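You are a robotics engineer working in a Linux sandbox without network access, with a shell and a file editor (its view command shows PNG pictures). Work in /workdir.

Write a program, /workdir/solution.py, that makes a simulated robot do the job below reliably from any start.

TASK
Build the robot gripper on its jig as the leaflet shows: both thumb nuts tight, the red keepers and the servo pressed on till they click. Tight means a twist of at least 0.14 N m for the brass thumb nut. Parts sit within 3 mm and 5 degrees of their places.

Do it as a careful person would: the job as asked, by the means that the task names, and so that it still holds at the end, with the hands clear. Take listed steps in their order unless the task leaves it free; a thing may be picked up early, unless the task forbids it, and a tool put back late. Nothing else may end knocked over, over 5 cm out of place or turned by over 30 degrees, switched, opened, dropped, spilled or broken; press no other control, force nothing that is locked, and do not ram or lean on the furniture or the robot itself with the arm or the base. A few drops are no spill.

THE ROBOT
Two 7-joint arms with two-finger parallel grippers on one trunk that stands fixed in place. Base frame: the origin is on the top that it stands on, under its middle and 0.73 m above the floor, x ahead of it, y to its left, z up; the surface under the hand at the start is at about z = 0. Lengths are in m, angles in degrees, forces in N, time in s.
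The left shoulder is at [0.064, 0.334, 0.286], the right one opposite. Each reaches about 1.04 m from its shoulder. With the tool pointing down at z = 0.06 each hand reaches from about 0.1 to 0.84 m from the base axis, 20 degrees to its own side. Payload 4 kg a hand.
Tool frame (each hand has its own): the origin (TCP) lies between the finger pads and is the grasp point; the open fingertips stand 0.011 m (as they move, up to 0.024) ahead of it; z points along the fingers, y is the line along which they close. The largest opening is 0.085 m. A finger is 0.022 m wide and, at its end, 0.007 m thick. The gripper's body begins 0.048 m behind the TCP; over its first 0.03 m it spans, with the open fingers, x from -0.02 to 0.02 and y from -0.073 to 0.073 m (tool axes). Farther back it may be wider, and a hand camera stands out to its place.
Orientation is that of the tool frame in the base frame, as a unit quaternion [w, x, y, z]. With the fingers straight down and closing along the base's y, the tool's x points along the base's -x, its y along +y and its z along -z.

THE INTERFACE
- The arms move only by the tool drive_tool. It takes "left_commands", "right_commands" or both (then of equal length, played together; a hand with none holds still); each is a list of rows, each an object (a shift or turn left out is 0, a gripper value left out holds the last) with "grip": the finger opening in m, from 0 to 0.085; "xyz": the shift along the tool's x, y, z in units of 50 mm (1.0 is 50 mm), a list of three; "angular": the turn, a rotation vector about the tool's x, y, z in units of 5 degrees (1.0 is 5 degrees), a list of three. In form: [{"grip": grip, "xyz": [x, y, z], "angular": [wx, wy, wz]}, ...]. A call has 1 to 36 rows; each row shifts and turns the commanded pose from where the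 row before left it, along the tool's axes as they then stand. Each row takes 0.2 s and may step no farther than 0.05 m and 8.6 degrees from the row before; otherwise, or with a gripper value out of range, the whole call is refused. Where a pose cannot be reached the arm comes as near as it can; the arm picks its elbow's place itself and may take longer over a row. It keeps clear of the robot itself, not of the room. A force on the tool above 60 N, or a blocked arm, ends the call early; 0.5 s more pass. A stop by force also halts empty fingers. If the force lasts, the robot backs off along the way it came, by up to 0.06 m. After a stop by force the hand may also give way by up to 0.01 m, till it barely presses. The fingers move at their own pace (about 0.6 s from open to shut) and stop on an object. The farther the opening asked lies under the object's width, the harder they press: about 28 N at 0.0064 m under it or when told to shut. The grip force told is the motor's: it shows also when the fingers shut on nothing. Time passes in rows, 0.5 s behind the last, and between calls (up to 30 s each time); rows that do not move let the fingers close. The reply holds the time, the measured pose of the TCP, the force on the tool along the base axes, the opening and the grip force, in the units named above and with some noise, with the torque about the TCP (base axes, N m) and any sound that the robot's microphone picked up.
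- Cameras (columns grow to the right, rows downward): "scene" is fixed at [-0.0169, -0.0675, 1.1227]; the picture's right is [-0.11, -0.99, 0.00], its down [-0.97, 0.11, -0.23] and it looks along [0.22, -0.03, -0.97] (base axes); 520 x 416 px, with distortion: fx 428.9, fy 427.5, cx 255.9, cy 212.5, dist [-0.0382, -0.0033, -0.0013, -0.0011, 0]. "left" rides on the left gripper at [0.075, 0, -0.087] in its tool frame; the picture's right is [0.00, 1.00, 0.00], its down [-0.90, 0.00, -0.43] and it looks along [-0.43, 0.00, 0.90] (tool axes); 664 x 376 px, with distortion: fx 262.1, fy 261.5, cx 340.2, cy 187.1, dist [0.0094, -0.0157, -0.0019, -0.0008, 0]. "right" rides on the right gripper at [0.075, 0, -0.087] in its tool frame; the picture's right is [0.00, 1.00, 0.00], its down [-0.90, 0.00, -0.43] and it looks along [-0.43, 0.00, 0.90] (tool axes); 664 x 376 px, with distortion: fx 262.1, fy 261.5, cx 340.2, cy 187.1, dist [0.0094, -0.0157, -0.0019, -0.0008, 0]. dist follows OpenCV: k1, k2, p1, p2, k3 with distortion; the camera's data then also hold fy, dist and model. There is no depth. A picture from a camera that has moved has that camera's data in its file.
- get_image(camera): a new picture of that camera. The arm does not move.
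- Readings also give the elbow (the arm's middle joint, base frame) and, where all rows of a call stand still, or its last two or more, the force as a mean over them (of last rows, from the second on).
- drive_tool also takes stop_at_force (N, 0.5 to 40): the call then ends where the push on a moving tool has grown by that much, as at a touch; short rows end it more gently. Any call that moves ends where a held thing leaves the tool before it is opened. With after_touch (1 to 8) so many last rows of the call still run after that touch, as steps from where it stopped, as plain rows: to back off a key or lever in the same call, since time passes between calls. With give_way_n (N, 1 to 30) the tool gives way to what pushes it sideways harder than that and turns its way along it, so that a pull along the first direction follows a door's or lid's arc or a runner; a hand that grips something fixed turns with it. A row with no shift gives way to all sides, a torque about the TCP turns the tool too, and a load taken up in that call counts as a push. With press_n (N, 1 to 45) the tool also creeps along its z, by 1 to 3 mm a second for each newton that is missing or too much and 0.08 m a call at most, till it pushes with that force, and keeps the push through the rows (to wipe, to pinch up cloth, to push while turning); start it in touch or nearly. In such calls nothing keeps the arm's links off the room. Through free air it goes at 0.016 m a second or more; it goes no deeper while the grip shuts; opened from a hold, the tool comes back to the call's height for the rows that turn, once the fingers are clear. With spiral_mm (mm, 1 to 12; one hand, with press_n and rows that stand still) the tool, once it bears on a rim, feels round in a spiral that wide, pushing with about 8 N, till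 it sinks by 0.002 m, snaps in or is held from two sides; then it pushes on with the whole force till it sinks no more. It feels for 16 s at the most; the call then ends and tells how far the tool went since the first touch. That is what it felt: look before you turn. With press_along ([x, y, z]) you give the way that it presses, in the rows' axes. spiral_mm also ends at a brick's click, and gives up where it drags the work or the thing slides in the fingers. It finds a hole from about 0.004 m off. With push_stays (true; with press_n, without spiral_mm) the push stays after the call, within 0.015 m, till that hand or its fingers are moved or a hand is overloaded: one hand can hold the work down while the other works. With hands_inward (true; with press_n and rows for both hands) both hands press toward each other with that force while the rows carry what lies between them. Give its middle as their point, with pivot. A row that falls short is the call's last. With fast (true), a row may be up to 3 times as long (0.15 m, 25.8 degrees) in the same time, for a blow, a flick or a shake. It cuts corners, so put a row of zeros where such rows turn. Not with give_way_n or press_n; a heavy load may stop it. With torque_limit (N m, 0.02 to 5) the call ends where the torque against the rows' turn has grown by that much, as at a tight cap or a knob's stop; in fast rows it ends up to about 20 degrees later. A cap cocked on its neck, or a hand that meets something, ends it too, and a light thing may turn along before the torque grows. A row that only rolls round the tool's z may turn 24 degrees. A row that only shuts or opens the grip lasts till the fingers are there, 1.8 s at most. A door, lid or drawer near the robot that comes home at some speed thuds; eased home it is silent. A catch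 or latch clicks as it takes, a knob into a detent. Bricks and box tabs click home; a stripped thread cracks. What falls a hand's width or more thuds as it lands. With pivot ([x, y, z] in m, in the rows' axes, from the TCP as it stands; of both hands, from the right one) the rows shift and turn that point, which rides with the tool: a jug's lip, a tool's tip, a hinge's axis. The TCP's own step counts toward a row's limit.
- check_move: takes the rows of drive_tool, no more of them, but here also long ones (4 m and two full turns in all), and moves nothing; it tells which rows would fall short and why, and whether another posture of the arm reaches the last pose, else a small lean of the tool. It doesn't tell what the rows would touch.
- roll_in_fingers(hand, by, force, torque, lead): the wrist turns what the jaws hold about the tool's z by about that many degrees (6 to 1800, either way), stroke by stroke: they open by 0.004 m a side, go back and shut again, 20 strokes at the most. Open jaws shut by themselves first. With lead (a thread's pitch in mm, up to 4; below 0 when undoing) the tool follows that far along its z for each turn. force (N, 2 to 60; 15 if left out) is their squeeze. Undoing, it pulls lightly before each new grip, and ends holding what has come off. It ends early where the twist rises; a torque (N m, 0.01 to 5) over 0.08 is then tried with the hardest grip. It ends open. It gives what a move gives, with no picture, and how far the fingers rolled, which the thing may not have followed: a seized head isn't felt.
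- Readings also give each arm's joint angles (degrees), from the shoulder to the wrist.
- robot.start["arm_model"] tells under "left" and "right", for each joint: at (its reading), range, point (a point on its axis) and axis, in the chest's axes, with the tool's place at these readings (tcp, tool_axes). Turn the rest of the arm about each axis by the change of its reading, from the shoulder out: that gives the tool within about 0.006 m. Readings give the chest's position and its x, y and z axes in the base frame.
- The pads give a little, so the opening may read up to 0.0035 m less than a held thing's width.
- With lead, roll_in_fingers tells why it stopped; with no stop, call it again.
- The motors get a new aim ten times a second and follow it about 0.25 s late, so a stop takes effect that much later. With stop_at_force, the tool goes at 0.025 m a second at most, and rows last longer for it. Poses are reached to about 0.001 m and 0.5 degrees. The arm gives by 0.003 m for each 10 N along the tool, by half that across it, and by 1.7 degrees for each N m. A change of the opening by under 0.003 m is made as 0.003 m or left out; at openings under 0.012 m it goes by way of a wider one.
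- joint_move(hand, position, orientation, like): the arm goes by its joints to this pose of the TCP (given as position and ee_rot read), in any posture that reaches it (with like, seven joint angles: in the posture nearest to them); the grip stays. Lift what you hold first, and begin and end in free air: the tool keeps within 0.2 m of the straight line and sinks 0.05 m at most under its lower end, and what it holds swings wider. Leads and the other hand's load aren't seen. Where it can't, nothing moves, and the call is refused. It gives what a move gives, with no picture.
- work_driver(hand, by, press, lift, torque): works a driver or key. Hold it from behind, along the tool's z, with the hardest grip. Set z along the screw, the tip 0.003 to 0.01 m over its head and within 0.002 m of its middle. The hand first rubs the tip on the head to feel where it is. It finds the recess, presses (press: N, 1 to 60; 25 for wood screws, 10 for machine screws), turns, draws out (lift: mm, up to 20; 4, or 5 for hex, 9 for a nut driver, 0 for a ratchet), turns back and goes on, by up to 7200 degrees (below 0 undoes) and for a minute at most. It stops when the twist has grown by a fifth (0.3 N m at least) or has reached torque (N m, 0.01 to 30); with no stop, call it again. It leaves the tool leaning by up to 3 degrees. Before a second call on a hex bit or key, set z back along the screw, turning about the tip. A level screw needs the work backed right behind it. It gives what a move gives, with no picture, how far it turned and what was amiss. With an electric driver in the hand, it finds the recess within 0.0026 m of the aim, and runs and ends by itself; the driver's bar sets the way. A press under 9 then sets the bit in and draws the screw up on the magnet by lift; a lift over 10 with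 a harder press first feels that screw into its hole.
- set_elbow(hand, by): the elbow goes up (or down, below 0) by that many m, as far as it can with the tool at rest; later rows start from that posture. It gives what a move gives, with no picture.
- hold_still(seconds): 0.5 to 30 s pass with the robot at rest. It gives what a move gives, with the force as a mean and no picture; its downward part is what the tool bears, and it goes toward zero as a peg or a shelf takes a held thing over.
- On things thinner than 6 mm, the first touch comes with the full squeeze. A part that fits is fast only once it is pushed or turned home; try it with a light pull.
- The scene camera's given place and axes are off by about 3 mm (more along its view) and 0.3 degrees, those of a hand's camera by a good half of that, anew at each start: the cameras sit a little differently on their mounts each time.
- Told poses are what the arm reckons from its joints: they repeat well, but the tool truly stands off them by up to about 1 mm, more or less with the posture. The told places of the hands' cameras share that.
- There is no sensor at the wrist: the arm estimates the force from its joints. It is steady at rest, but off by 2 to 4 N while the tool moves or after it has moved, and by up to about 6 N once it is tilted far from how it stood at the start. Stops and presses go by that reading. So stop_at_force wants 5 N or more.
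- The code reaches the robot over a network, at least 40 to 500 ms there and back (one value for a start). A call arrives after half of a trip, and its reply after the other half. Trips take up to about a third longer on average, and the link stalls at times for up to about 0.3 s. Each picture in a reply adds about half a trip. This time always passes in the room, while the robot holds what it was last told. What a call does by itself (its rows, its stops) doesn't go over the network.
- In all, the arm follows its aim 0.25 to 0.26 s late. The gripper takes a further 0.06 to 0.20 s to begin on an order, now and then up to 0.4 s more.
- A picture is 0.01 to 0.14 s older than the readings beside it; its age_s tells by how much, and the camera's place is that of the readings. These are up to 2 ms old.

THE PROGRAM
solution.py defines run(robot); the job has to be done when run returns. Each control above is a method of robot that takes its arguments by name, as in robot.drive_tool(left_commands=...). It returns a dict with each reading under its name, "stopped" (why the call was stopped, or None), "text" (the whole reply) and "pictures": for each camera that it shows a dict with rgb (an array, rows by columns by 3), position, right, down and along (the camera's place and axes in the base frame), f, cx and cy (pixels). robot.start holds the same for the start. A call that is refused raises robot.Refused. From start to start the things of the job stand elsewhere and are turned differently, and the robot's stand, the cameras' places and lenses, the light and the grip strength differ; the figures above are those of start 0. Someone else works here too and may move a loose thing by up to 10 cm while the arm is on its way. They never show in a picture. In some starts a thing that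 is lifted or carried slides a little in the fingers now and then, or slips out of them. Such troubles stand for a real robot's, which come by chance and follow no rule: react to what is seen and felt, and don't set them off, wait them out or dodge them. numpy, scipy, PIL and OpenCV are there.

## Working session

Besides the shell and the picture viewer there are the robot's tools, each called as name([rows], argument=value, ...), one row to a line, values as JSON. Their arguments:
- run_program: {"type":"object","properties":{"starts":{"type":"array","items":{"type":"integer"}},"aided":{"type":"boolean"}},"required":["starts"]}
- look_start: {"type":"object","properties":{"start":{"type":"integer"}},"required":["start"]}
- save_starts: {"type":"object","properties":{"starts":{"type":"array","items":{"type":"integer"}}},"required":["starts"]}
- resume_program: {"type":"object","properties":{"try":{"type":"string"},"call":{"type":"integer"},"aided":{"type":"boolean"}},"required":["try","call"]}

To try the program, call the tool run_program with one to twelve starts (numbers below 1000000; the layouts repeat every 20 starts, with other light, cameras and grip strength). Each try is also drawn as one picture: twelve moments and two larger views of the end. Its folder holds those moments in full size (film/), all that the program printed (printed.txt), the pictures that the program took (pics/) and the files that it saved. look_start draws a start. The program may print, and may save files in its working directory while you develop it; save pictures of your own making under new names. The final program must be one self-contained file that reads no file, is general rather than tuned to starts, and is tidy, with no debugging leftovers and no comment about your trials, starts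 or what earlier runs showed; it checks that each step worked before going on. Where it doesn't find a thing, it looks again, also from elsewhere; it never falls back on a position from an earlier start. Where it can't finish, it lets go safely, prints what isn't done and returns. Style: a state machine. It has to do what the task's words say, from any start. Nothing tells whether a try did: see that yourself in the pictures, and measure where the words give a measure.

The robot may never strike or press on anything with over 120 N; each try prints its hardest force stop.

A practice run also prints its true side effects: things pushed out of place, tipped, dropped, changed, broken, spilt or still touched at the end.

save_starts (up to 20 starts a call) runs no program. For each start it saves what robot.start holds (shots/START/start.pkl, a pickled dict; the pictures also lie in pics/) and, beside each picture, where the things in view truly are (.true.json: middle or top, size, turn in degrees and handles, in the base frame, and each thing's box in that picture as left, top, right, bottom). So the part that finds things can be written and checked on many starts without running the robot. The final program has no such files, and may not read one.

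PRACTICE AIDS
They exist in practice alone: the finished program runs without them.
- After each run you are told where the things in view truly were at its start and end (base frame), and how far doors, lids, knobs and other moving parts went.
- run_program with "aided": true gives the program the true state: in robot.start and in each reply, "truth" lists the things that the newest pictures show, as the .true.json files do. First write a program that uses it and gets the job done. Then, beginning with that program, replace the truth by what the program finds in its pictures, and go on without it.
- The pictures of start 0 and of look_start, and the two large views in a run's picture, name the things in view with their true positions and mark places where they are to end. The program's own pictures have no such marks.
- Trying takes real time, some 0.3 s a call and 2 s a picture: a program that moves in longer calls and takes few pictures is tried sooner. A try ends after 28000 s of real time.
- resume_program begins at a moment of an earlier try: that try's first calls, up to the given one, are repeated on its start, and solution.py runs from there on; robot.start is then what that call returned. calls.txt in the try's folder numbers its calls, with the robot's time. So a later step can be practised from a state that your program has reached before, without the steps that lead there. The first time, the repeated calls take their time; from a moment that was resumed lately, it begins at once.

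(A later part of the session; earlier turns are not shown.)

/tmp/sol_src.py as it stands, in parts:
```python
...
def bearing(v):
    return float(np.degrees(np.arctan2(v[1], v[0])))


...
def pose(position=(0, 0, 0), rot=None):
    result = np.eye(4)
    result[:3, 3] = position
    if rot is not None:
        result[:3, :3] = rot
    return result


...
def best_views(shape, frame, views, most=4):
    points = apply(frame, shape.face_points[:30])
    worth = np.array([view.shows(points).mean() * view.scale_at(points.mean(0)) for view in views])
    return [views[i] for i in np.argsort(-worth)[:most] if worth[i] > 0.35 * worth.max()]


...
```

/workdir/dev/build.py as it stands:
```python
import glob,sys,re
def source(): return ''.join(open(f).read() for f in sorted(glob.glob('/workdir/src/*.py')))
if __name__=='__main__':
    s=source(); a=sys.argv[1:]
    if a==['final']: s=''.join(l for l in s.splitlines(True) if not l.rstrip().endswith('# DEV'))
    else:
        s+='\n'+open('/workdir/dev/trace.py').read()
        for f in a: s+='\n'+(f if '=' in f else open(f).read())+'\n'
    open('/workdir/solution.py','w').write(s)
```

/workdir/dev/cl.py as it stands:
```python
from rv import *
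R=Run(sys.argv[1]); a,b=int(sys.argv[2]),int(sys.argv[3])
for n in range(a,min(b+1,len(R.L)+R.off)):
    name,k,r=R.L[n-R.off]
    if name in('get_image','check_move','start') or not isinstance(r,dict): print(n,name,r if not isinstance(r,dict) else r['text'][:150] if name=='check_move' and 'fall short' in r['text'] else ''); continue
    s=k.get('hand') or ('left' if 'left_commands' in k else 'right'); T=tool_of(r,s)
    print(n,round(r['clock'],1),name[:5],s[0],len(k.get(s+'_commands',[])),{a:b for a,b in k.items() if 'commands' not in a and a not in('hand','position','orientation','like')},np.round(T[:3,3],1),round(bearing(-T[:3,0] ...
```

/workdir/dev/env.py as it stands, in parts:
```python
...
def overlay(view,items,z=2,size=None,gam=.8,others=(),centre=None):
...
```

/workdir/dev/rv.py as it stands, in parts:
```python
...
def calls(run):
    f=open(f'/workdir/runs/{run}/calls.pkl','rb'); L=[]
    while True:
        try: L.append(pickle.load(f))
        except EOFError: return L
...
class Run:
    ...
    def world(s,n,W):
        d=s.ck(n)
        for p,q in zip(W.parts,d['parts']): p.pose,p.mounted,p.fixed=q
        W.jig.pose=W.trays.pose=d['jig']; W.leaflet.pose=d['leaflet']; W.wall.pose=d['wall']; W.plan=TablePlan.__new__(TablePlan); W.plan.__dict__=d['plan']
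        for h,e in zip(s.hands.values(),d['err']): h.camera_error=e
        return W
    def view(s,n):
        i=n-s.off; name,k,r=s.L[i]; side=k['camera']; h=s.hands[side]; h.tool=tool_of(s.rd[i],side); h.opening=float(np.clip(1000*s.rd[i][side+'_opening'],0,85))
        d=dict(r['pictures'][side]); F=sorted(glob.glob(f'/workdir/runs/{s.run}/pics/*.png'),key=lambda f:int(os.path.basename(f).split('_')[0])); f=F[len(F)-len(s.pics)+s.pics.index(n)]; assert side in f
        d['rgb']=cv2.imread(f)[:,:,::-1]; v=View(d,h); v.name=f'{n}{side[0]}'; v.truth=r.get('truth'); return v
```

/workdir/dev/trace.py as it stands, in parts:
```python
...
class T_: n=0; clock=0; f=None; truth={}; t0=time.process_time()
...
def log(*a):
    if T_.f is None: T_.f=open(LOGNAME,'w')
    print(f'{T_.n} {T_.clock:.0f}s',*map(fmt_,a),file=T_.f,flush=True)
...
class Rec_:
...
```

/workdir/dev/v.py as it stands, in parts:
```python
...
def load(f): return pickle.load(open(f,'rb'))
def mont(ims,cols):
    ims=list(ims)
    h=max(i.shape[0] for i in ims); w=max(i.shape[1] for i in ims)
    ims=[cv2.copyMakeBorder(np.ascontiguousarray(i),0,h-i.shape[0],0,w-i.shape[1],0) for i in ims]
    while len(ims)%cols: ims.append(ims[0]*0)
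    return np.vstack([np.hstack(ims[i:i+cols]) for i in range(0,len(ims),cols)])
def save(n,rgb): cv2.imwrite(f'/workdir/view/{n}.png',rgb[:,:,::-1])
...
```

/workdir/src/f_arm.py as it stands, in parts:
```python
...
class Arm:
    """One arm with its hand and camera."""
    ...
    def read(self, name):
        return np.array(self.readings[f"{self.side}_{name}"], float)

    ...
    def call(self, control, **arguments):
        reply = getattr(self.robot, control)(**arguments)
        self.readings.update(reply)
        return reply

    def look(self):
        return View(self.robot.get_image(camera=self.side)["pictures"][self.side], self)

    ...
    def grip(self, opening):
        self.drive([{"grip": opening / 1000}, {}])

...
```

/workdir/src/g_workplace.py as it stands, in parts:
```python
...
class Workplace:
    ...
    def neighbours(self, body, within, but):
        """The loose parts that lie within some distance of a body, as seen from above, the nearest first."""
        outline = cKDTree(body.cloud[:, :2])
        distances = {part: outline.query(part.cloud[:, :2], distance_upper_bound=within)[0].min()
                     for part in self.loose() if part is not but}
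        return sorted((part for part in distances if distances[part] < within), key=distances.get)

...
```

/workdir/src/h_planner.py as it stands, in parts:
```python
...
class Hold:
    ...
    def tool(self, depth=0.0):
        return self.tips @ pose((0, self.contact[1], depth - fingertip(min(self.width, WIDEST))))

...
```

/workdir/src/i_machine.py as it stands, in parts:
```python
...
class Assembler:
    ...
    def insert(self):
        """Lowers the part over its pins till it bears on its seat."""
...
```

View /workdir/runs/012_start11/film.png

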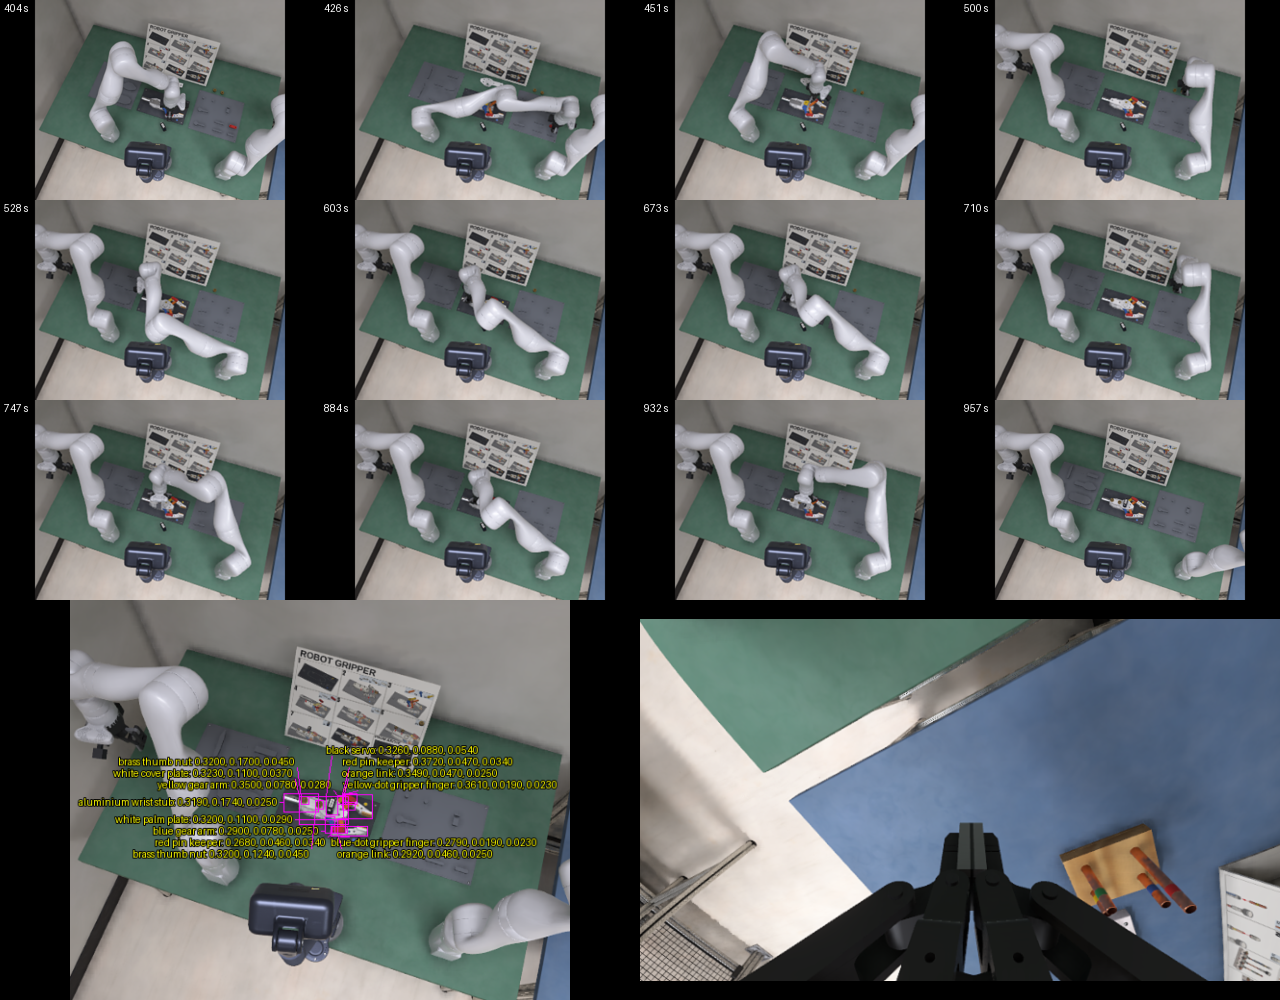

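```bash
cd /workdir
cat dev/shapefit.py; cat dev/sf2.py; cd dev; python3 cl.py 012_start11 356 376; python3 - <<'EOF'
from rv import *
R=Run('012_start11'); print(R.L[375-R.off][2]['text'][:200],'...',R.L[375-R.off][2]['text'][-300:]); print([t for t in R.L[376-R.off][2]['truth'] if 'nut' in t['name'] or 'cover' in t['name'] or 'stub' in t['name']])
EOF
```

```text
from env import *
from types import SimpleNamespace as NS
def pin(x,y,r,z0,z1,tint,ch,tr): return [Solid(circle(x,y,r),z0,z1-ch,tint),Solid(circle(x,y,r),z1-ch,z1,tint,shrink=tr/r)]
def jig(p):
    fo=arc(p.ax,p.ay,p.ar,104.5,284.5,11)+[(p.f1x,p.f1y),(p.f2x,p.f2y),(p.ex,p.f3y),(p.ex,p.iy),(p.f4x,p.iy),(p.f5x,p.f5y),(p.f6x,p.f6y)]
    S=[Solid(rectangle(-p.L,p.L,-p.W,p.W),-8,0,'grey'),Solid(symmetric([(p.x0,p.y0),(p.x1,p.y1),(p.x2,p.y1),(p.x3,p.y3)]),0,0,'grey',line=True),
       Solid(fo,0,0,'grey',line=True),Solid(mirrored(fo),0,0,'grey',line=True),Solid(circle(p.dx,-p.dy,p.dr),0,0,'blue'),Solid(circle(p.dx,p.dy,p.dr),0,0,'yellow'),
       Solid(rectangle(p.bx0,p.bx1,-p.by,p.by),0,p.bh,'grey')]
    for x,y in [(p.p1x,p.p1y),(p.p2x,p.p2y),(p.q1x,p.q1y),(p.q1x,-p.q1y),(p.q2x,p.q2y),(p.q2x,-p.q2y)]: S+=pin(x,y,p.r,0,p.h,'grey',p.ch,p.tr)
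    return S
JIG0=dict(ax=40.5,ay=-56,ar=10.6,f1x=70,f1y=-59.3,f2x=100,f2y=-49,ex=134.3,f3y=-35,iy=-24.5,f4x=93,f5x=94,f5y=-28.3,f6x=66,f6y=-38,L=144.5,W=77.3,x0=-83.5,y0=18.3,x1=-55.5,y1=29.6,x2=37.5,x3=64,y3=12.7,dx=104.5,dy=60.3,dr=5.5,bx0=-131.5,bx1=-117.5,by=7.5,bh=5,p1x=-45.7,p1y=19,p2x=28.3,p2y=-20,q1x=54,q1y=52.3,q2x=97.7,q2y=38.8,r=2.6,h=8,ch=1.5,tr=1.6)
def palm(p):
    S=[Solid(symmetric([(-p.L,p.y0),(p.x1,p.W),(p.x2,p.W),(p.L,p.y3)]),0,p.t,'white',holes=[circle(p.h1x,p.h1y,p.hr),circle(p.h2x,p.h2y,p.hr)])]
    for x in (p.s1,p.s2): S+=pin(x,0,p.sr,p.t,p.sh,'grey',p.sch,p.str)
    for x,y,h in [(p.gx,p.gy,p.h2),(p.gx,-p.gy,p.h),(p.lx,p.ly,p.h),(p.lx,-p.ly,p.h)]: S+=pin(x,y,p.r,p.t,h,'grey',p.ch,p.tr)
    return S+[Solid(circle(p.px,0,p.pr),p.t,p.ph,'white')]
PALM0=dict(L=72,y0=17.5,x1=-44,W=28,x2=46,y3=12,t=12,h1x=-36,h1y=19,h2x=38,h2y=-19.7,hr=3,s1=-60,s2=-14,sr=2.6,sh=42,sch=.8,str=2,gx=22,gy=15.7,lx=50,ly=9,r=2.6,h=28,h2=28,ch=1.5,tr=1.7,px=66,pr=4,ph=21.5)
def cover(p):
    S=[Solid([(-p.L,-p.w),(p.x1,-p.w),(p.x2,p.ya),(p.x3,p.ya),(p.L,-p.y4),(p.L,p.y4),(p.x3,p.yb),(p.x2,p.yb),(p.x1,p.w),(-p.L,p.w)],0,p.t,'white',
        holes=[circle(p.s1,0,p.sr),circle(p.s2,0,p.sr),circle(p.gx,p.gy,p.br),circle(p.gx,-p.gy,p.hr),circle(p.lx,p.ly,p.hr),circle(p.lx,-p.ly,p.hr)])]
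    a,b=p.gx-p.pw,p.gx+p.pw
    for r in [(a-p.wt,a,p.p0,p.p1),(b,b+p.wt,p.p0,p.p1),(a,b,p.p1,p.p1+p.wt),(a,p.gx-p.sl,p.p0-p.wt,p.p0),(p.gx+p.sl,b,p.p0-p.wt,p.p0)]: S.append(Solid(rectangle(*r),p.t,p.H,'white'))
    return S
COVER0=dict(L=72,w=14,x1=-10,x2=9,x3=36,ya=-24,yb=30.3,y4=8,t=10,s1=-60,s2=-14,sr=3.1,gx=22,gy=15.7,br=6,hr=3.1,lx=50,ly=9,pw=10.3,wt=2.5,p0=-14.6,p1=26,sl=4.5,H=16)
def finger(p,m=lambda o:o,tint='blue'):
    F=lambda o:[tuple(turn(Z,p.pa)[:2,:2]@q) for q in o]
    out=arc(0,0,p.R,90,270,11)+[(p.o1x,-p.R),(p.o2x,p.o2y)]+F([(p.u1,p.v0),(p.u1,p.v2),(p.u00,p.v2)])+[(p.i2x,p.i2y),(p.i1x,p.R)]
    S=[Solid(m(out),0,p.t,'white',holes=[m(circle(p.h1x,p.h1y,p.hr)),m(circle(p.h2x,p.h2y,p.hr))]),Solid(m(circle(p.dx,p.dy,p.dr)),p.t,p.t,tint),
       Solid(m(F(rectangle(p.u0,p.u1,p.v1,p.v2))),p.t,p.H,'white'),Solid(m(F(rectangle(p.w0,p.w1,p.v2,p.v3))),p.z0,p.z1,'orange')]
    for x in (0,p.px): S+=pin(x,0,p.r,p.t,p.h,'grey',p.ch,p.tr)
    return S
FIN0=dict(R=9.1,o1x=30,o2x=62,o2y=-6.5,pa=-14.5,u1=92.5,v0=22.5,v2=30,u00=54.5,i2x=60,i2y=12,i1x=29,t=12,h1x=14,h1y=0,h2x=60,h2y=2.5,hr=3,dx=45.5,dy=.8,dr=3.5,u0=62,v1=24,H=22,w0=63,w1=92,v3=33.5,z0=1,z1=21,px=29,r=2.6,h=29,ch=1.5,tr=1.7)
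def stub(p):
    bar=[q for x,y,a in [(p.x1-2.5,p.w-2.5,0),(p.x0+2.5,p.w-2.5,90),(p.x0+2.5,2.5-p.w,180),(p.x1-2.5,2.5-p.w,270)] for q in arc(x,y,2.5,a,a+90,4)]
    S=[Solid(bar,0,p.t,'grey',holes=[circle(-60,0,p.hr),circle(p.s2,0,p.hr)]),Solid(circle(0,0,p.R),p.e0,p.e1,'grey',frame=pose((0,0,p.cz),turn(Y,90)))]
    for x in (p.k1,p.k2): S.append(Solid(circle(x,0,p.kr),p.cz+p.R-.5,p.kh,'black'))
    return S
STUB0=dict(x1=-3,x0=-77,w=12,t=9.5,hr=3.1,s2=-14,R=10.3,e0=-125,e1=-75,cz=4.75,k1=-83,k2=-92,kr=2.7,kh=16)
def gear(p,n,tint,hub):
    a=np.degrees(np.arcsin(p.w/p.R)); out=arc(p.L,0,p.w,-90,90,11); pol=lambda r,d:(r*np.cos(np.radians(d)),r*np.sin(np.radians(d)))
    out+=arc(0,0,p.R,a,p.a0-p.bw,14)[:-1]
    for i in range(n):
        c=p.a0+p.pitch*i; out+=[pol(p.R,c-p.bw),pol(p.T,c-p.tw),pol(p.T,c+p.tw),pol(p.R,c+p.bw)]
    out+=arc(0,0,p.R,c+p.bw,360-a,14)[1:]
    S=[Solid(out,0,p.t,tint,holes=[circle(0,0,p.hr),circle(p.L,0,p.hr)])]
    if hub: S.append(Solid(circle(0,0,p.br),p.t,p.bh,tint,holes=[circle(0,0,p.bhr)]))
    return S
BG0=dict(w=6.5,R=13.4,L=48,a0=89,pitch=22.5,bw=7,tw=2,T=17.6,t=9,hr=3.05)
YG0=dict(BG0,a0=170,br=5.5,bh=16,bhr=3.05)
def bar(p,tint): return [Solid(stadium(-p.a,p.a,p.R),0,p.t,tint,holes=[circle(-p.b,0,p.hr),circle(p.b,0,p.hr)])]
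def nut(p): return [Solid(circle(0,0,p.R),0,p.t,'brass',holes=[circle(0,0,p.hr)])]
def servo(p):
    b=rectangle(-p.L,p.L,-p.W,p.W)
    return [Solid(b,0,p.b0,'black'),Solid(rectangle(-p.L-.01,p.L+.01,-p.W-.01,p.W+.01),p.b0,p.b1,'blue'),Solid(b,p.b1,p.H,'black'),Solid(rectangle(-p.lx,p.lx,-p.ly,p.ly),p.H,p.H,'white'),
      Solid(rectangle(-p.tl,p.tl,-p.tw,p.tw),p.t0,p.t1,'black'),Solid(circle(p.sx,0,p.sr),p.sz,0,'brass'),Solid(rectangle(p.cx,-p.L,-p.cw,p.cw),p.c0,p.c1,'grey')]
SERVO0=dict(L=20,W=10,b0=17,b1=28,H=36,lx=13.5,ly=7,tl=26.5,tw=9.5,t0=8,t1=10.5,sx=10,sr=2.6,sz=-3.5,cx=-22.5,cw=3.5,c0=28,c1=33)
def refine(name,make,p0,sets,fixed=(),rounds=(5,3,2,1.5,1.5),prior=1.5,slack=(1.0,1.0,1.0,.5,.5,.5),show=8,gam=.8):
    "sets: (views, guess). per-view pose free within slack of the set's pose"
    p=dict(p0); keys=[k for k in p if k not in fixed]; big=name in('jig',) or 'tray' in name
    mk=lambda p:Shape(make(NS(**p)),*( (1,2.0) if big else (.5,1.0)))
    sh=mk(p); items=[]
    for views,g in sets:
        f=Fit(sh,g,views,reaches=(14,10,7,5,4),most=1500); print(name,'set pose',f.pose[:3,3],round(bearing(f.pose[:3,0]),1),round(angle(f.pose[:3,2],Z),1))
        items+=[[v,f.pose,f.pose] for v in views]
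    for reach in rounds:
        sh=mk(p); E0=sh.edges; dP=[]
        for k in keys:
            E=np.vstack([s.edges() for s in make(NS(**{**p,k:p[k]+.01}))]); d=(E-E0)/.01 if E.shape==E0.shape else E0*0
            dP.append(d[sh.edge,0]*(1-sh.share[:,None])+d[sh.edge,1]*sh.share[:,None])
        dP=np.stack(dP,-1); H=np.eye(len(keys))/prior**2; g=-np.array([p[k]-p0[k] for k in keys])/prior**2; sc=[]
        for it in items:
            v=it[0]; f=Fit(sh,it[1],[v],slack=(3,3,3,1,1,1),reaches=(reach+2,reach),most=2500); it[1]=f.pose; sc.append(f.edges)
            o=Outline(sh,f.pose,v,(),4000)
            if len(o.points)<20: continue
            r,c=o.match(reach); J=o.jacobian(apply(f.pose,sh.centre)); Js=np.einsum('ni,nik->nk',J[:,:3]@f.pose[:3,:3],dP[o.index])
            w=c**2*o.length/(1+(r/(reach*.45))**2)**2
            A=J.T@(w[:,None]*J)+np.diag(1/np.square([3,3,3,1,1,1.])); B=J.T@(w[:,None]*Js); Ai=np.linalg.inv(A)
            H+=Js.T@(w[:,None]*Js)-B.T@Ai@B; g+=Js.T@(w*r)-B.T@Ai@(J.T@(w*r))
        d=np.linalg.solve(H,g)
        for k,x in zip(keys,d): p[k]+=x
    sd=np.sqrt(np.diag(np.linalg.inv(H)))
    print(name,'edges',np.round(sc,2)); print('  ',','.join(f'{k}={p[k]:.2f}'+('?' if s>.25 else '') for k,s in zip(keys,sd)))
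    sh=mk(p); idx=np.linspace(0,len(items)-1,min(show,len(items))).astype(int)
    return p,sh,items,[overlay(items[i][0],[(sh,items[i][1])],None,(440,300),gam) for i in idx]
def V(pat,skip=()):
    h={}; return [mkview(f,h) for f in sorted(glob.glob('/workdir/runs/'+pat+'.pkl')) if not any(f.endswith(s+'.pkl') for s in skip)]
from shapefit import *
ims=[]
def at(c,yaw,loc): return pose(np.array(c)-turn(Z,yaw)@loc,turn(Z,yaw))
ims+=refine('stub',stub,STUB0,[(V('005_start0/stub*'),at((469,268,16),-110,(-64,0,5))),(V('008_start5/stub*'),at((439,204,11),130,(-64,0,5)))],fixed=('s2',),show=4)[3]
ims+=refine('bgear',lambda p:gear(p,6,'blue',0),BG0,[(V('005_start0/bgear*'),flat_pose(365,-267,12,-90))],fixed=('L',),show=2)[3]
ims+=refine('ygear',lambda p:gear(p,5,'yellow',1),YG0,[(V('005_start0/ygear*'),at((303,11,8),154,(18.5,-1,0))),(V('008_start9/ygear*'),at((300,206,8),154+125,(18.5,-1,0)))],fixed=('L',),show=2)[3]
ims+=refine('link',lambda p:bar(p,'orange'),dict(a=24,R=6,t=9,b=24,hr=3),[(V('005_start0/link*'),flat_pose(358,-413,4,-92))],fixed=('b',),show=1)[3]
ims+=refine('keeper',lambda p:bar(p,'red'),dict(a=14.5,R=7.5,t=9,b=14.5,hr=3),[(V('005_start0/keeper*'),flat_pose(320,-475,12,-90))],fixed=('b',),show=1)[3]
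ims+=refine('nut',nut,dict(R=10.1,t=14,hr=3.3),[(V('005_start0/nut*'),flat_pose(315,-80,8,0))],fixed=('R',),show=2)[3]
Rs=turn(Z,68)@turn(Y,-7); R2=turn(Z,11)@turn(X,90)
S=Shape(servo(NS(**SERVO0))); vs=V('008_start9/servoside*'); v5=V('008_start5/servo*')
best=max((Fit(S,pose(np.array([381,-342,10])-R@S.centre,R),vs,reaches=(14,9,5,3)) for R in [turn(Z,11+a)@turn(X,b) for a in(0,180) for b in (90,-90)]),key=lambda f:f.score)
b5=max((Fit(S,pose(np.array([344,-3,27])-R@S.centre,R),v5,reaches=(14,9,5,3)) for R in [turn(Z,68+a)@turn(Y,-7) for a in(0,180)]),key=lambda f:f.score+f.pose[2,0])
ims+=refine('servo',servo,SERVO0,[(v5,b5.pose),(vs,best.pose)],fixed=('L',),show=4,gam=.55)[3]
save('b',mont(ims,4))
356 508.1 drive r 2 {} [321.6 169.1  83.2] -179.8 F [-0.1, 1.9, -0.9] M [-0.62, 0.16, -0.04] o 20.9 42.4   
357 509.9 drive r 4 {'stop_at_force': 8} [321.4 169.2  73.1] -179.7 F [-0.4, 2.7, 0.5] M [-0.79, 0.08, 0.02] o 20.3 43.0 stopped in row 4 (right hand): the force on the tool changed  
358 512.6 drive r 10 {'press_n': 5, 'press_along': [0.00792666039439335, 0.024019940630033536, 0.9996800540708624]} [321.9 169.6  72.7] 100.5 F [-2.2, 1.3, 4.5] M [-0.67, 0.22, 0.14] o 20.3 43.2   
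359 515.9 drive r 12 {'press_n': 5, 'press_along': [0.024330111788892328, -0.002014340423531576, 0.9997019496294876]} [318.5 167.1  68.4] 20.5 F [-6.4, -0.7, -5.9] M [-0.84, 0.27, 0.0] o 19.6 42.7   
360 517.6 drive r 4 {} [322.3 169.1  74.7] 20.4 F [-1.2, 2.6, -1.0] M [-0.73, -0.17, -0.16] o 24.8 0.0   
361 518.9 drive r 3 {} [322.4 167.4 119.9] 20.4 F [-0.4, 2.5, -1.3] M [-0.74, -0.04, -0.03] o 24.8 0.1   
362 check_move 
363 527.7 drive r 36 {} [320.6 169.9 106.2] -69.6 F [-0.1, 2.5, -2.2] M [-0.58, 0.06, -0.13] o 85.1 0.0   
364 531.0 drive r 12 {} [319.8 170.5 101.6] 15.2 F [0.6, 3.2, -0.3] M [-0.54, 0.27, -0.07] o 85.1 0.1   
365 get_image 
366 534.0 drive r 3 {} [321.6 170.6  94. ] 15.1 F [0.9, 1.3, -0.5] M [-0.41, 0.24, 0.07] o 32.0 0.1   
367 535.0 drive r 2 {} [322.6 170.2  90.9] 15.1 F [0.2, 2.8, -1.4] M [-0.69, 0.0, 0.02] o 32.0 0.1   
368 536.1 drive r 2 {} [322.2 170.9  90.5] 15.1 F [-1.1, 2.3, -1.4] M [-0.47, -0.12, -0.06] o 32.0 0.1   
369 537.2 drive r 2 {} [322.5 170.3  91.1] 15.1 F [-0.9, 2.5, -0.1] M [-0.55, -0.03, 0.01] o 32.0 0.1   
370 538.7 drive r 4 {'stop_at_force': 6} [322.4 170.   75.3] 15.1 F [0.2, 1.6, -0.3] M [-0.43, 0.16, 0.19] o 32.0 0.0   
371 602.8 roll_ r 0 {'by': 1800, 'torque': 0.2, 'lead': 1.0} [320.5 170.1  72. ] 65.0 F [0.3, 2.6, -2.8] M [-0.61, 0.04, 0.12] o 31.1 0.0   
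372 get_image 
373 673.2 roll_ r 0 {'by': 1800, 'torque': 0.2, 'lead': 1.0} [320.8 169.9  70.1] 54.8 F [-1.1, 4.2, -0.8] M [-0.84, -0.25, 0.02] o 31.1 0.0   
374 get_image 
375 696.3 roll_ r 0 {'by': 1800, 'torque': 0.2, 'lead': 1.0} [321.3 169.5  70.3] 155.5 F [-1.8, 2.7, 0.5] M [-0.73, -0.3, -0.1] o 31.1 0.1 the twist at the wrist rose to the torque asked for  
376 get_image 
clock: 696.3
left_position: [0.2423, 0.642, 0.2621]
left_ee_rot: [0.002, -0.082, 0.997, 0.0]
left_force: [-2.3, 1.1, -0.2]
left_mean force: [-2.23, 1.05, 0.2]
left_moment: [-0.14, -0.29, 0.0]
left_ope ...  0.1
right_joint angles: [67.6, 47.9, 9.8, 79.2, -9.1, 53.7, -80.0]
right_elbow: [0.184, -0.0428, 0.567]
chest position: [0.0, -0.0001, 0.2858]
chest axes: [[1.0, 0.0, 0.0], [0.0, 1.0, 0.0], [0.0, 0.0, 1.0]]
fingers rolled: 71.0
strokes: 3
stopped: the twist at the wrist rose to the torque asked for
[{'name': 'aluminium wrist stub', 'centre': [0.319, 0.173, 0.025], 'size': [0.024, 0.122, 0.022], 'yaw': -180.0, 'tilt': 0, 'foot_top_z': [0.014, 0.036]}, {'name': 'white cover plate', 'centre': [0.323, 0.11, 0.037], 'size': [0.054, 0.144, 0.016], 'yaw': -180.0, 'tilt': 0, 'foot_top_z': [0.03, 0.045]}, {'name': 'brass thumb nut', 'centre': [0.32, 0.17, 0.045], 'size': [0.021, 0.02, 0.014], 'yaw': 157.0, 'tilt': 0, 'foot_top_z': [0.038, 0.052]}, {'name': 'brass thumb nut', 'centre': [0.517, -0.168, 0.007], 'size': [0.021, 0.02, 0.014], 'yaw': 60.0, 'tilt': 0, 'foot_top_z': [0.0, 0.014]}]
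```

```bash
cd /workdir; head -2 runs/012_start11/calls.txt; tail -2 runs/012_start11/calls.txt; cat > /tmp/x1.py <<'EOF'
def run(robot):
    r=Rec_(robot); d=pickle.load(open('/workdir/runs/010_start11/ck283.pkl','rb')); r.start={**d['start'],**r.start}
    arm=Arm(r,'right',dict(r.start))
    def nut():
        arm.look(); return [(t['centre'],t['yaw'],t['tilt']) for t in T_.truth if ('nut' in t['name'] and t['centre'][2]>.03) or 'palm' in t['name']]
    log(nut()); arm.grip(30); log(nut())
    for i in range(5):
        rep=arm.call("roll_in_fingers", hand=arm.side, by=1800, torque=0.1, lead=1.0); log(nut(),arm.tool[:3,3],arm.read('force'))
        if rep['stopped']: break
    for tq in (0.14,0.2,0.25,0.3,0.4,0.5,0.7,1.0):
        rep=arm.call("roll_in_fingers", hand=arm.side, by=200, torque=tq, lead=1.0); log(tq,nut(),arm.tool[:3,3],arm.read('force'))
EOF
python3 dev/build.py /tmp/x1.py
```

```text
1 1.0 s check_move
2 4.4 s drive_tool
445 951.4 s check_move
446 956.9 s drive_tool
```

resume_program(try="012_start11", call=357, aided=true)

```text
start 11: the program ran to its end; ended at 533 s after 21 calls; force stops 0; side effects: none; picture: runs/013_start11/film.png
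truly, at the start (base frame, m): white palm plate middle [0.399, 0.233, 0.029], turned 89.0 degrees; yellow-dot gripper finger middle [0.305, 0.572, 0.018], turned -167.0 degrees; yellow gear arm middle [0.338, 0.133, 0.016], turned -138.0 degrees; orange link middle [0.377, -0.253, 0.009], turned -119.0 degrees; blue-dot gripper finger middle [0.469, 0.431, 0.019], turned 58.0 degrees; blue gear arm middle [0.365, -0.132, 0.017], turned -125.0 degrees; orange link middle [0.32, -0.245, 0.017], turned -90.0 degrees; aluminium wrist stub middle [0.154, 0.281, 0.01], turned -163.0 degrees; white cover plate middle [0.481, 0.1, 0.008], turned 2.0 degrees; red pin keeper middle [0.27, -0.325, 0.017], turned 0.0 degrees; red pin keeper middle [0.32, -0.325, 0.017], turned 0.0 degrees; brass thumb nut middle [0.515, -0.216, 0.007], turned 128.0 degrees; brass thumb nut middle [0.517, -0.168, 0.007], turned 60.0 degrees; black servo middle [0.306, 0.014, 0.027], turned 36.0 degrees; leaflet middle [0.624, 0.1, 0.133], turned -90.0 degrees
truly, at the end (base frame, m): white palm plate middle [0.32, 0.11, 0.029], turned 180.0 degrees; yellow-dot gripper finger middle [0.361, 0.018, 0.023], turned 166.0 degrees; yellow gear arm middle [0.35, 0.077, 0.028], turned 179.0 degrees; orange link middle [0.349, 0.046, 0.025], turned -35.0 degrees; blue-dot gripper finger middle [0.279, 0.018, 0.023], turned -166.0 degrees; blue gear arm middle [0.29, 0.078, 0.025], turned -180.0 degrees; orange link middle [0.292, 0.046, 0.025], turned -145.0 degrees; aluminium wrist stub middle [0.32, 0.173, 0.025], turned 180.0 degrees; white cover plate middle [0.324, 0.109, 0.037], turned -180.0 degrees; red pin keeper middle [0.268, 0.046, 0.034], turned 13.0 degrees; red pin keeper middle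 [0.372, 0.046, 0.034], turned -14.0 degrees; brass thumb nut middle [0.464, -0.006, 0.007], turned 147.0 degrees; black servo middle [0.191, 0.059, 0.019], turned 45.0 degrees; leaflet middle [0.624, 0.1, 0.133], turned -90.0 degrees
```

```bash
cd /workdir; cut -c1-300 runs/013_start11/log.txt
```

```text
1 0s [([0.32, 0.11, 0.029], 180.0, 0)]
3 510s [([0.32, 0.11, 0.029], 180.0, 0)]
4 513s   ! roll_in_fingers {'stopped': 'the jaws are shut, and hold nothing', 'fingers rolled': 0.0, 'strokes': 0}
5 513s [([0.32, 0.11, 0.029], 180.0, 0)] [428.9  51.   73.3] [-0.3  2.3  0.1]
6 516s   ! roll_in_fingers {'stopped': 'the jaws are shut, and hold nothing', 'fingers rolled': 0.0, 'strokes': 0}
7 516s 0.14 [([0.32, 0.11, 0.029], 180.0, 0)] [428.9  51.   73.3] [-0.4  2.4  0. ]
8 518s   ! roll_in_fingers {'stopped': 'the jaws are shut, and hold nothing', 'fingers rolled': 0.0, 'strokes': 0}
9 518s 0.20 [([0.32, 0.11, 0.029], 180.0, 0)] [428.9  51.   73.3] [-0.4  2.2 -0.1]
10 520s   ! roll_in_fingers {'stopped': 'the jaws are shut, and hold nothing', 'fingers rolled': 0.0, 'strokes': 0}
11 520s 0.25 [([0.32, 0.11, 0.029], 180.0, 0)] [428.9  51.   73.3] [-0.4  2.2  0.1]
12 523s   ! roll_in_fingers {'stopped': 'the jaws are shut, and hold nothing', 'fingers rolled': 0.0, 'strokes': 0}
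13 523s 0.30 [([0.32, 0.11, 0.029], 180.0, 0)] [428.9  51.   73.3] [-0.6  2.3  0.1]
14 526s   ! roll_in_fingers {'stopped': 'the jaws are shut, and hold nothing', 'fingers rolled': 0.0, 'strokes': 0}
15 526s 0.40 [([0.32, 0.11, 0.029], 180.0, 0)] [428.9  51.   73.3] [-0.2  2.2  0. ]
16 528s   ! roll_in_fingers {'stopped': 'the jaws are shut, and hold nothing', 'fingers rolled': 0.0, 'strokes': 0}
17 528s 0.50 [([0.32, 0.11, 0.029], 180.0, 0)] [428.9  51.   73.3] [-0.5  2.3  0. ]
18 530s   ! roll_in_fingers {'stopped': 'the jaws are shut, and hold nothing', 'fingers rolled': 0.0, 'strokes': 0}
19 530s 0.70 [([0.32, 0.11, 0.029], 180.0, 0)] [428.9  51.   73.3] [-0.5  2.3 -0.2]
20 533s   ! roll_in_fingers {'stopped': 'the jaws are shut, and hold nothing', 'fingers rolled': 0.0, 'strokes': 0}
21 533s 1.00 [([0.32, 0.11, 0.029], 180.0, 0)] [428.9  51.   73.3] [-0.4  2.4  0.1]
```

```bash
cd /workdir; paste <(sed -n 346,358p runs/012_start11/calls.txt) <(sed -n 346,358p runs/013_start11/calls.txt); ls -l --time-style=full-iso runs/01[0-3]_start11/{solution.py,film.png} | cut -c30-
```

```text
346 492.6 s get_image	346 492.6 s get_image
347 495.3 s drive_tool	347 495.3 s drive_tool
348 496.8 s drive_tool	348 496.8 s drive_tool
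349 498.2 s drive_tool	349 498.2 s drive_tool
350 499.6 s drive_tool	350 499.6 s drive_tool
351 499.8 s check_move	351 499.8 s check_move
352 503.5 s drive_tool	352 502.2 s drive_tool
353 503.7 s get_image	353 502.4 s get_image
354 505.9 s drive_tool	354 504.7 s drive_tool
355 507.0 s drive_tool	355 505.7 s drive_tool
356 508.1 s drive_tool	356 506.8 s drive_tool
357 509.9 s drive_tool	357 508.3 s drive_tool
358 512.6 s drive_tool	358 508.5 s get_image
767 1970-01-01 00:00:00.000000000 +0000 runs/010_start11/film.png
366 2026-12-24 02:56:37.889875167 +0000 runs/010_start11/solution.py
198 1970-01-01 00:00:00.000000000 +0000 runs/011_start11/film.png
160 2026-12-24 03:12:08.849897758 +0000 runs/011_start11/solution.py
237 1970-01-01 00:00:00.000000000 +0000 runs/012_start11/film.png
249 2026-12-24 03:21:20.197902054 +0000 runs/012_start11/solution.py
984 1970-01-01 00:00:00.000000000 +0000 runs/013_start11/film.png
951 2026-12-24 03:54:39.210014185 +0000 runs/013_start11/solution.py
```

resume_program(try="012_start11", call=356, aided=true)

```text
start 11: the program ran to its end; ended at 533 s after 21 calls; force stops 0; side effects: none; picture: runs/014_start11/film.png
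truly, at the start (base frame, m): white palm plate middle [0.399, 0.233, 0.029], turned 89.0 degrees; yellow-dot gripper finger middle [0.305, 0.572, 0.018], turned -167.0 degrees; yellow gear arm middle [0.338, 0.133, 0.016], turned -138.0 degrees; orange link middle [0.377, -0.253, 0.009], turned -119.0 degrees; blue-dot gripper finger middle [0.469, 0.431, 0.019], turned 58.0 degrees; blue gear arm middle [0.365, -0.132, 0.017], turned -125.0 degrees; orange link middle [0.32, -0.245, 0.017], turned -90.0 degrees; aluminium wrist stub middle [0.154, 0.281, 0.01], turned -163.0 degrees; white cover plate middle [0.481, 0.1, 0.008], turned 2.0 degrees; red pin keeper middle [0.27, -0.325, 0.017], turned 0.0 degrees; red pin keeper middle [0.32, -0.325, 0.017], turned 0.0 degrees; brass thumb nut middle [0.515, -0.216, 0.007], turned 128.0 degrees; brass thumb nut middle [0.517, -0.168, 0.007], turned 60.0 degrees; black servo middle [0.306, 0.014, 0.027], turned 36.0 degrees; leaflet middle [0.624, 0.1, 0.133], turned -90.0 degrees
truly, at the end (base frame, m): white palm plate middle [0.32, 0.11, 0.029], turned 180.0 degrees; yellow-dot gripper finger middle [0.361, 0.018, 0.023], turned 166.0 degrees; yellow gear arm middle [0.35, 0.078, 0.028], turned 179.0 degrees; orange link middle [0.349, 0.046, 0.025], turned -35.0 degrees; blue-dot gripper finger middle [0.279, 0.018, 0.023], turned -166.0 degrees; blue gear arm middle [0.29, 0.078, 0.025], turned -180.0 degrees; orange link middle [0.291, 0.046, 0.025], turned -145.0 degrees; aluminium wrist stub middle [0.32, 0.173, 0.025], turned 180.0 degrees; white cover plate middle [0.324, 0.109, 0.037], turned 180.0 degrees; red pin keeper middle [0.268, 0.046, 0.034], turned 13.0 degrees; red pin keeper middle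 [0.372, 0.046, 0.034], turned -14.0 degrees; brass thumb nut middle [0.32, 0.17, 0.051], turned -161.0 degrees; brass thumb nut middle [0.517, -0.168, 0.007], turned 60.0 degrees; black servo middle [0.191, 0.059, 0.019], turned 45.0 degrees; leaflet middle [0.624, 0.1, 0.133], turned -90.0 degrees
```

```bash
cd /workdir; cut -c1-300 runs/014_start11/log.txt | head -30
```

```text
1 0s [([0.32, 0.11, 0.029], 180.0, 0), ([0.321, 0.17, 0.061], -162.0, 1)]
3 510s [([0.32, 0.11, 0.029], 180.0, 0), ([0.32, 0.17, 0.051], -161.0, 0)]
4 513s   ! roll_in_fingers {'stopped': 'the jaws are shut, and hold nothing', 'fingers rolled': 0.0, 'strokes': 0}
5 513s [([0.32, 0.11, 0.029], 180.0, 0), ([0.32, 0.17, 0.051], -161.0, 0)] [321.7 168.9  83.7] [-0.2  1.9 -0.8]
6 515s   ! roll_in_fingers {'stopped': 'the jaws are shut, and hold nothing', 'fingers rolled': 0.0, 'strokes': 0}
7 515s 0.14 [([0.32, 0.11, 0.029], 180.0, 0), ([0.32, 0.17, 0.051], -161.0, 0)] [321.7 168.9  83.7] [-0.3  2.  -0.7]
8 518s   ! roll_in_fingers {'stopped': 'the jaws are shut, and hold nothing', 'fingers rolled': 0.0, 'strokes': 0}
9 518s 0.20 [([0.32, 0.11, 0.029], 180.0, 0), ([0.32, 0.17, 0.051], -161.0, 0)] [321.7 168.9  83.7] [-0.4  2.  -0.8]
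10 520s   ! roll_in_fingers {'stopped': 'the jaws are shut, and hold nothing', 'fingers rolled': 0.0, 'strokes': 0}
11 520s 0.25 [([0.32, 0.11, 0.029], 180.0, 0), ([0.32, 0.17, 0.051], -161.0, 0)] [321.7 168.9  83.7] [-0.2  1.9 -0.8]
12 523s   ! roll_in_fingers {'stopped': 'the jaws are shut, and hold nothing', 'fingers rolled': 0.0, 'strokes': 0}
13 523s 0.30 [([0.32, 0.11, 0.029], 180.0, 0), ([0.32, 0.17, 0.051], -161.0, 0)] [321.7 168.9  83.7] [-0.4  2.1 -1. ]
14 525s   ! roll_in_fingers {'stopped': 'the jaws are shut, and hold nothing', 'fingers rolled': 0.0, 'strokes': 0}
15 525s 0.40 [([0.32, 0.11, 0.029], 180.0, 0), ([0.32, 0.17, 0.051], -161.0, 0)] [321.7 168.9  83.7] [-0.3  2.1 -0.9]
16 528s   ! roll_in_fingers {'stopped': 'the jaws are shut, and hold nothing', 'fingers rolled': 0.0, 'strokes': 0}
17 528s 0.50 [([0.32, 0.11, 0.029], 180.0, 0), ([0.32, 0.17, 0.051], -161.0, 0)] [321.7 168.9  83.7] [-0.2  2.  -0.8]
18 530s   ! roll_in_fingers {'stopped': 'the jaws are shut, and hold nothing', 'fingers rolled': 0.0, 'strokes': 0}
19 530s 0.70 [([0.32, 0.11, 0.029], 180.0, 0), ([0.32, 0.17, 0.051], -161.0, 0)] [321.7 168.9  83.7] [-0.3  2.1 -0.9]
20 533s   ! roll_in_fingers {'stopped': 'the jaws are shut, and hold nothing', 'fingers rolled': 0.0, 'strokes': 0}
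21 533s 1.00 [([0.32, 0.11, 0.029], 180.0, 0), ([0.32, 0.17, 0.051], -161.0, 0)] [321.7 168.9  83.7] [-0.4  2.  -0.7]
```

```bash
cd /workdir; sed -i 's/log(nut()); arm.grip(30)/arm.feel(shifted(arm.tool,-15*Z),8,4); log(nut()); arm.grip(30); arm.move(shifted(arm.tool,2.5*Z))/' /tmp/x1.py; python3 dev/build.py /tmp/x1.py
```

```text
(no output)
```

resume_program(try="012_start11", call=356, aided=true)

```text
start 11: the program ran to its end; ended at 638 s after 25 calls; force stops 0; side effects: grip nut is still touched; picture: runs/015_start11/film.png
truly, at the start (base frame, m): white palm plate middle [0.399, 0.233, 0.029], turned 89.0 degrees; yellow-dot gripper finger middle [0.305, 0.572, 0.018], turned -167.0 degrees; yellow gear arm middle [0.338, 0.133, 0.016], turned -138.0 degrees; orange link middle [0.377, -0.253, 0.009], turned -119.0 degrees; blue-dot gripper finger middle [0.469, 0.431, 0.019], turned 58.0 degrees; blue gear arm middle [0.365, -0.132, 0.017], turned -125.0 degrees; orange link middle [0.32, -0.245, 0.017], turned -90.0 degrees; aluminium wrist stub middle [0.154, 0.281, 0.01], turned -163.0 degrees; white cover plate middle [0.481, 0.1, 0.008], turned 2.0 degrees; red pin keeper middle [0.27, -0.325, 0.017], turned 0.0 degrees; red pin keeper middle [0.32, -0.325, 0.017], turned 0.0 degrees; brass thumb nut middle [0.515, -0.216, 0.007], turned 128.0 degrees; brass thumb nut middle [0.517, -0.168, 0.007], turned 60.0 degrees; black servo middle [0.306, 0.014, 0.027], turned 36.0 degrees; leaflet middle [0.624, 0.1, 0.133], turned -90.0 degrees
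truly, at the end (base frame, m): white palm plate middle [0.32, 0.11, 0.029], turned 180.0 degrees; yellow-dot gripper finger middle [0.36, 0.019, 0.023], turned 166.0 degrees; yellow gear arm middle [0.35, 0.078, 0.028], turned 180.0 degrees; orange link middle [0.348, 0.047, 0.025], turned -36.0 degrees; blue-dot gripper finger middle [0.279, 0.019, 0.023], turned -166.0 degrees; blue gear arm middle [0.29, 0.079, 0.025], turned -179.0 degrees; orange link middle [0.291, 0.046, 0.025], turned -144.0 degrees; aluminium wrist stub middle [0.321, 0.174, 0.025], turned 179.0 degrees; white cover plate middle [0.323, 0.11, 0.037], turned 180.0 degrees; red pin keeper middle [0.268, 0.046, 0.034], turned 14.0 degrees; red pin keeper middle [0.371, 0.046, 0.034], turned -14.0 degrees; brass thumb nut middle [0.32, 0.17, 0.048], turned -136.0 degrees; black servo middle [0.191, 0.059, 0.019], turned 45.0 degrees; leaflet middle [0.624, 0.1, 0.133], turned -90.0 degrees
```

```bash
cd /workdir; cut -c1-300 runs/015_start11/log.txt | head -30
```

```text
1 510s   ! drive_tool {'stopped': "stopped in row 4 (right hand): touch", 'stopped in row 4 (right hand)': "touch"}
2 510s [([0.32, 0.11, 0.029], 179.0, 0), ([0.321, 0.17, 0.051], -162.0, 0)]
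5 513s [([0.32, 0.11, 0.029], 179.0, 0), ([0.321, 0.17, 0.051], -162.0, 0)]
6 574s   ! roll_in_fingers {'fingers rolled': 850.0, 'strokes': 6}
7 574s [([0.32, 0.11, 0.029], 180.0, 0), ([0.321, 0.17, 0.048], 67.0, 0)] [321.8 168.6  75.9] [ 0.4  1.4 -1.4]
8 617s   ! roll_in_fingers {'stopped': 'the grip shut on nothing', 'fingers rolled': 193.0, 'strokes': 3}
9 617s [([0.32, 0.11, 0.029], 180.0, 0), ([0.32, 0.17, 0.048], -136.0, 0)] [322.  169.1  78.9] [-1.   2.5 -0.2]
10 620s   ! roll_in_fingers {'stopped': 'the jaws are shut, and hold nothing', 'fingers rolled': 0.0, 'strokes': 0}
11 620s 0.14 [([0.32, 0.11, 0.029], 180.0, 0), ([0.32, 0.17, 0.048], -136.0, 0)] [322.  169.1  78.9] [-1.2  2.6 -0.5]
12 622s   ! roll_in_fingers {'stopped': 'the jaws are shut, and hold nothing', 'fingers rolled': 0.0, 'strokes': 0}
13 622s 0.20 [([0.32, 0.11, 0.029], 180.0, 0), ([0.32, 0.17, 0.048], -136.0, 0)] [322.1 169.1  78.9] [-0.9  2.4 -0.6]
14 625s   ! roll_in_fingers {'stopped': 'the jaws are shut, and hold nothing', 'fingers rolled': 0.0, 'strokes': 0}
15 625s 0.25 [([0.32, 0.11, 0.029], 180.0, 0), ([0.32, 0.17, 0.048], -136.0, 0)] [322.1 169.1  78.9] [-1.   2.7 -0.6]
16 627s   ! roll_in_fingers {'stopped': 'the jaws are shut, and hold nothing', 'fingers rolled': 0.0, 'strokes': 0}
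17 627s 0.30 [([0.32, 0.11, 0.029], 180.0, 0), ([0.32, 0.17, 0.048], -136.0, 0)] [322.1 169.1  78.9] [-1.   2.7 -0.4]
18 630s   ! roll_in_fingers {'stopped': 'the jaws are shut, and hold nothing', 'fingers rolled': 0.0, 'strokes': 0}
19 630s 0.40 [([0.32, 0.11, 0.029], 180.0, 0), ([0.32, 0.17, 0.048], -136.0, 0)] [322.1 169.1  78.9] [-1.   2.5 -0.6]
20 632s   ! roll_in_fingers {'stopped': 'the jaws are shut, and hold nothing', 'fingers rolled': 0.0, 'strokes': 0}
21 632s 0.50 [([0.32, 0.11, 0.029], 180.0, 0), ([0.32, 0.17, 0.048], -136.0, 0)] [322.1 169.1  78.9] [-0.8  2.7 -0.5]
22 635s   ! roll_in_fingers {'stopped': 'the jaws are shut, and hold nothing', 'fingers rolled': 0.0, 'strokes': 0}
23 635s 0.70 [([0.32, 0.11, 0.029], 180.0, 0), ([0.32, 0.17, 0.048], -136.0, 0)] [322.1 169.1  78.9] [-0.9  2.6 -0.7]
24 637s   ! roll_in_fingers {'stopped': 'the jaws are shut, and hold nothing', 'fingers rolled': 0.0, 'strokes': 0}
25 637s 1.00 [([0.32, 0.11, 0.029], 180.0, 0), ([0.32, 0.17, 0.048], -136.0, 0)] [322.1 169.1  78.9] [-1.   2.7 -0.5]
```

```bash
cd /workdir
cd dev; cat > /tmp/a.py <<'EOF'
import sys; sys.path.insert(0,'/workdir/dev')
from det import *
ims=[]
for st,i in((13,6),(1,6),(1,8),(9,0),(4,1),(17,13)):
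    W,vs,tr=world(st); p=W.parts[i]; v=best_views(p.shape,p.pose,vs)[0]
    print(st,p.kind.name,p.centre,bearing(p.pose[:3,0]),[q.kind.name for q in W.neighbours(p,70,p)])
    ims.append(overlay(v,[(p.shape,p.pose)],1.6,(420,300)))
save('a',mont(ims,3))
EOF
python3 /tmp/a.py
```

```text
models 0.716585636138916
13 yellow gear arm [468.21 -44.95  12.  ] -176.55468453048528 ['blue gear arm']
1 yellow gear arm [ 148.72 -455.06    8.  ] 91.82213599130074 []
1 red keeper [ 235.75 -406.24    8.5 ] 91.71828179864421 ['orange link', 'red keeper', 'orange link']
9 palm plate [217.96 459.28  29.94] 154.85216689274768 ['cover plate']
4 blue-dot finger [270.16 452.62  26.73] -139.306925840651 ['palm plate']
17 servo [  66.18 -234.88   17.16] 78.01265435269727 []
```

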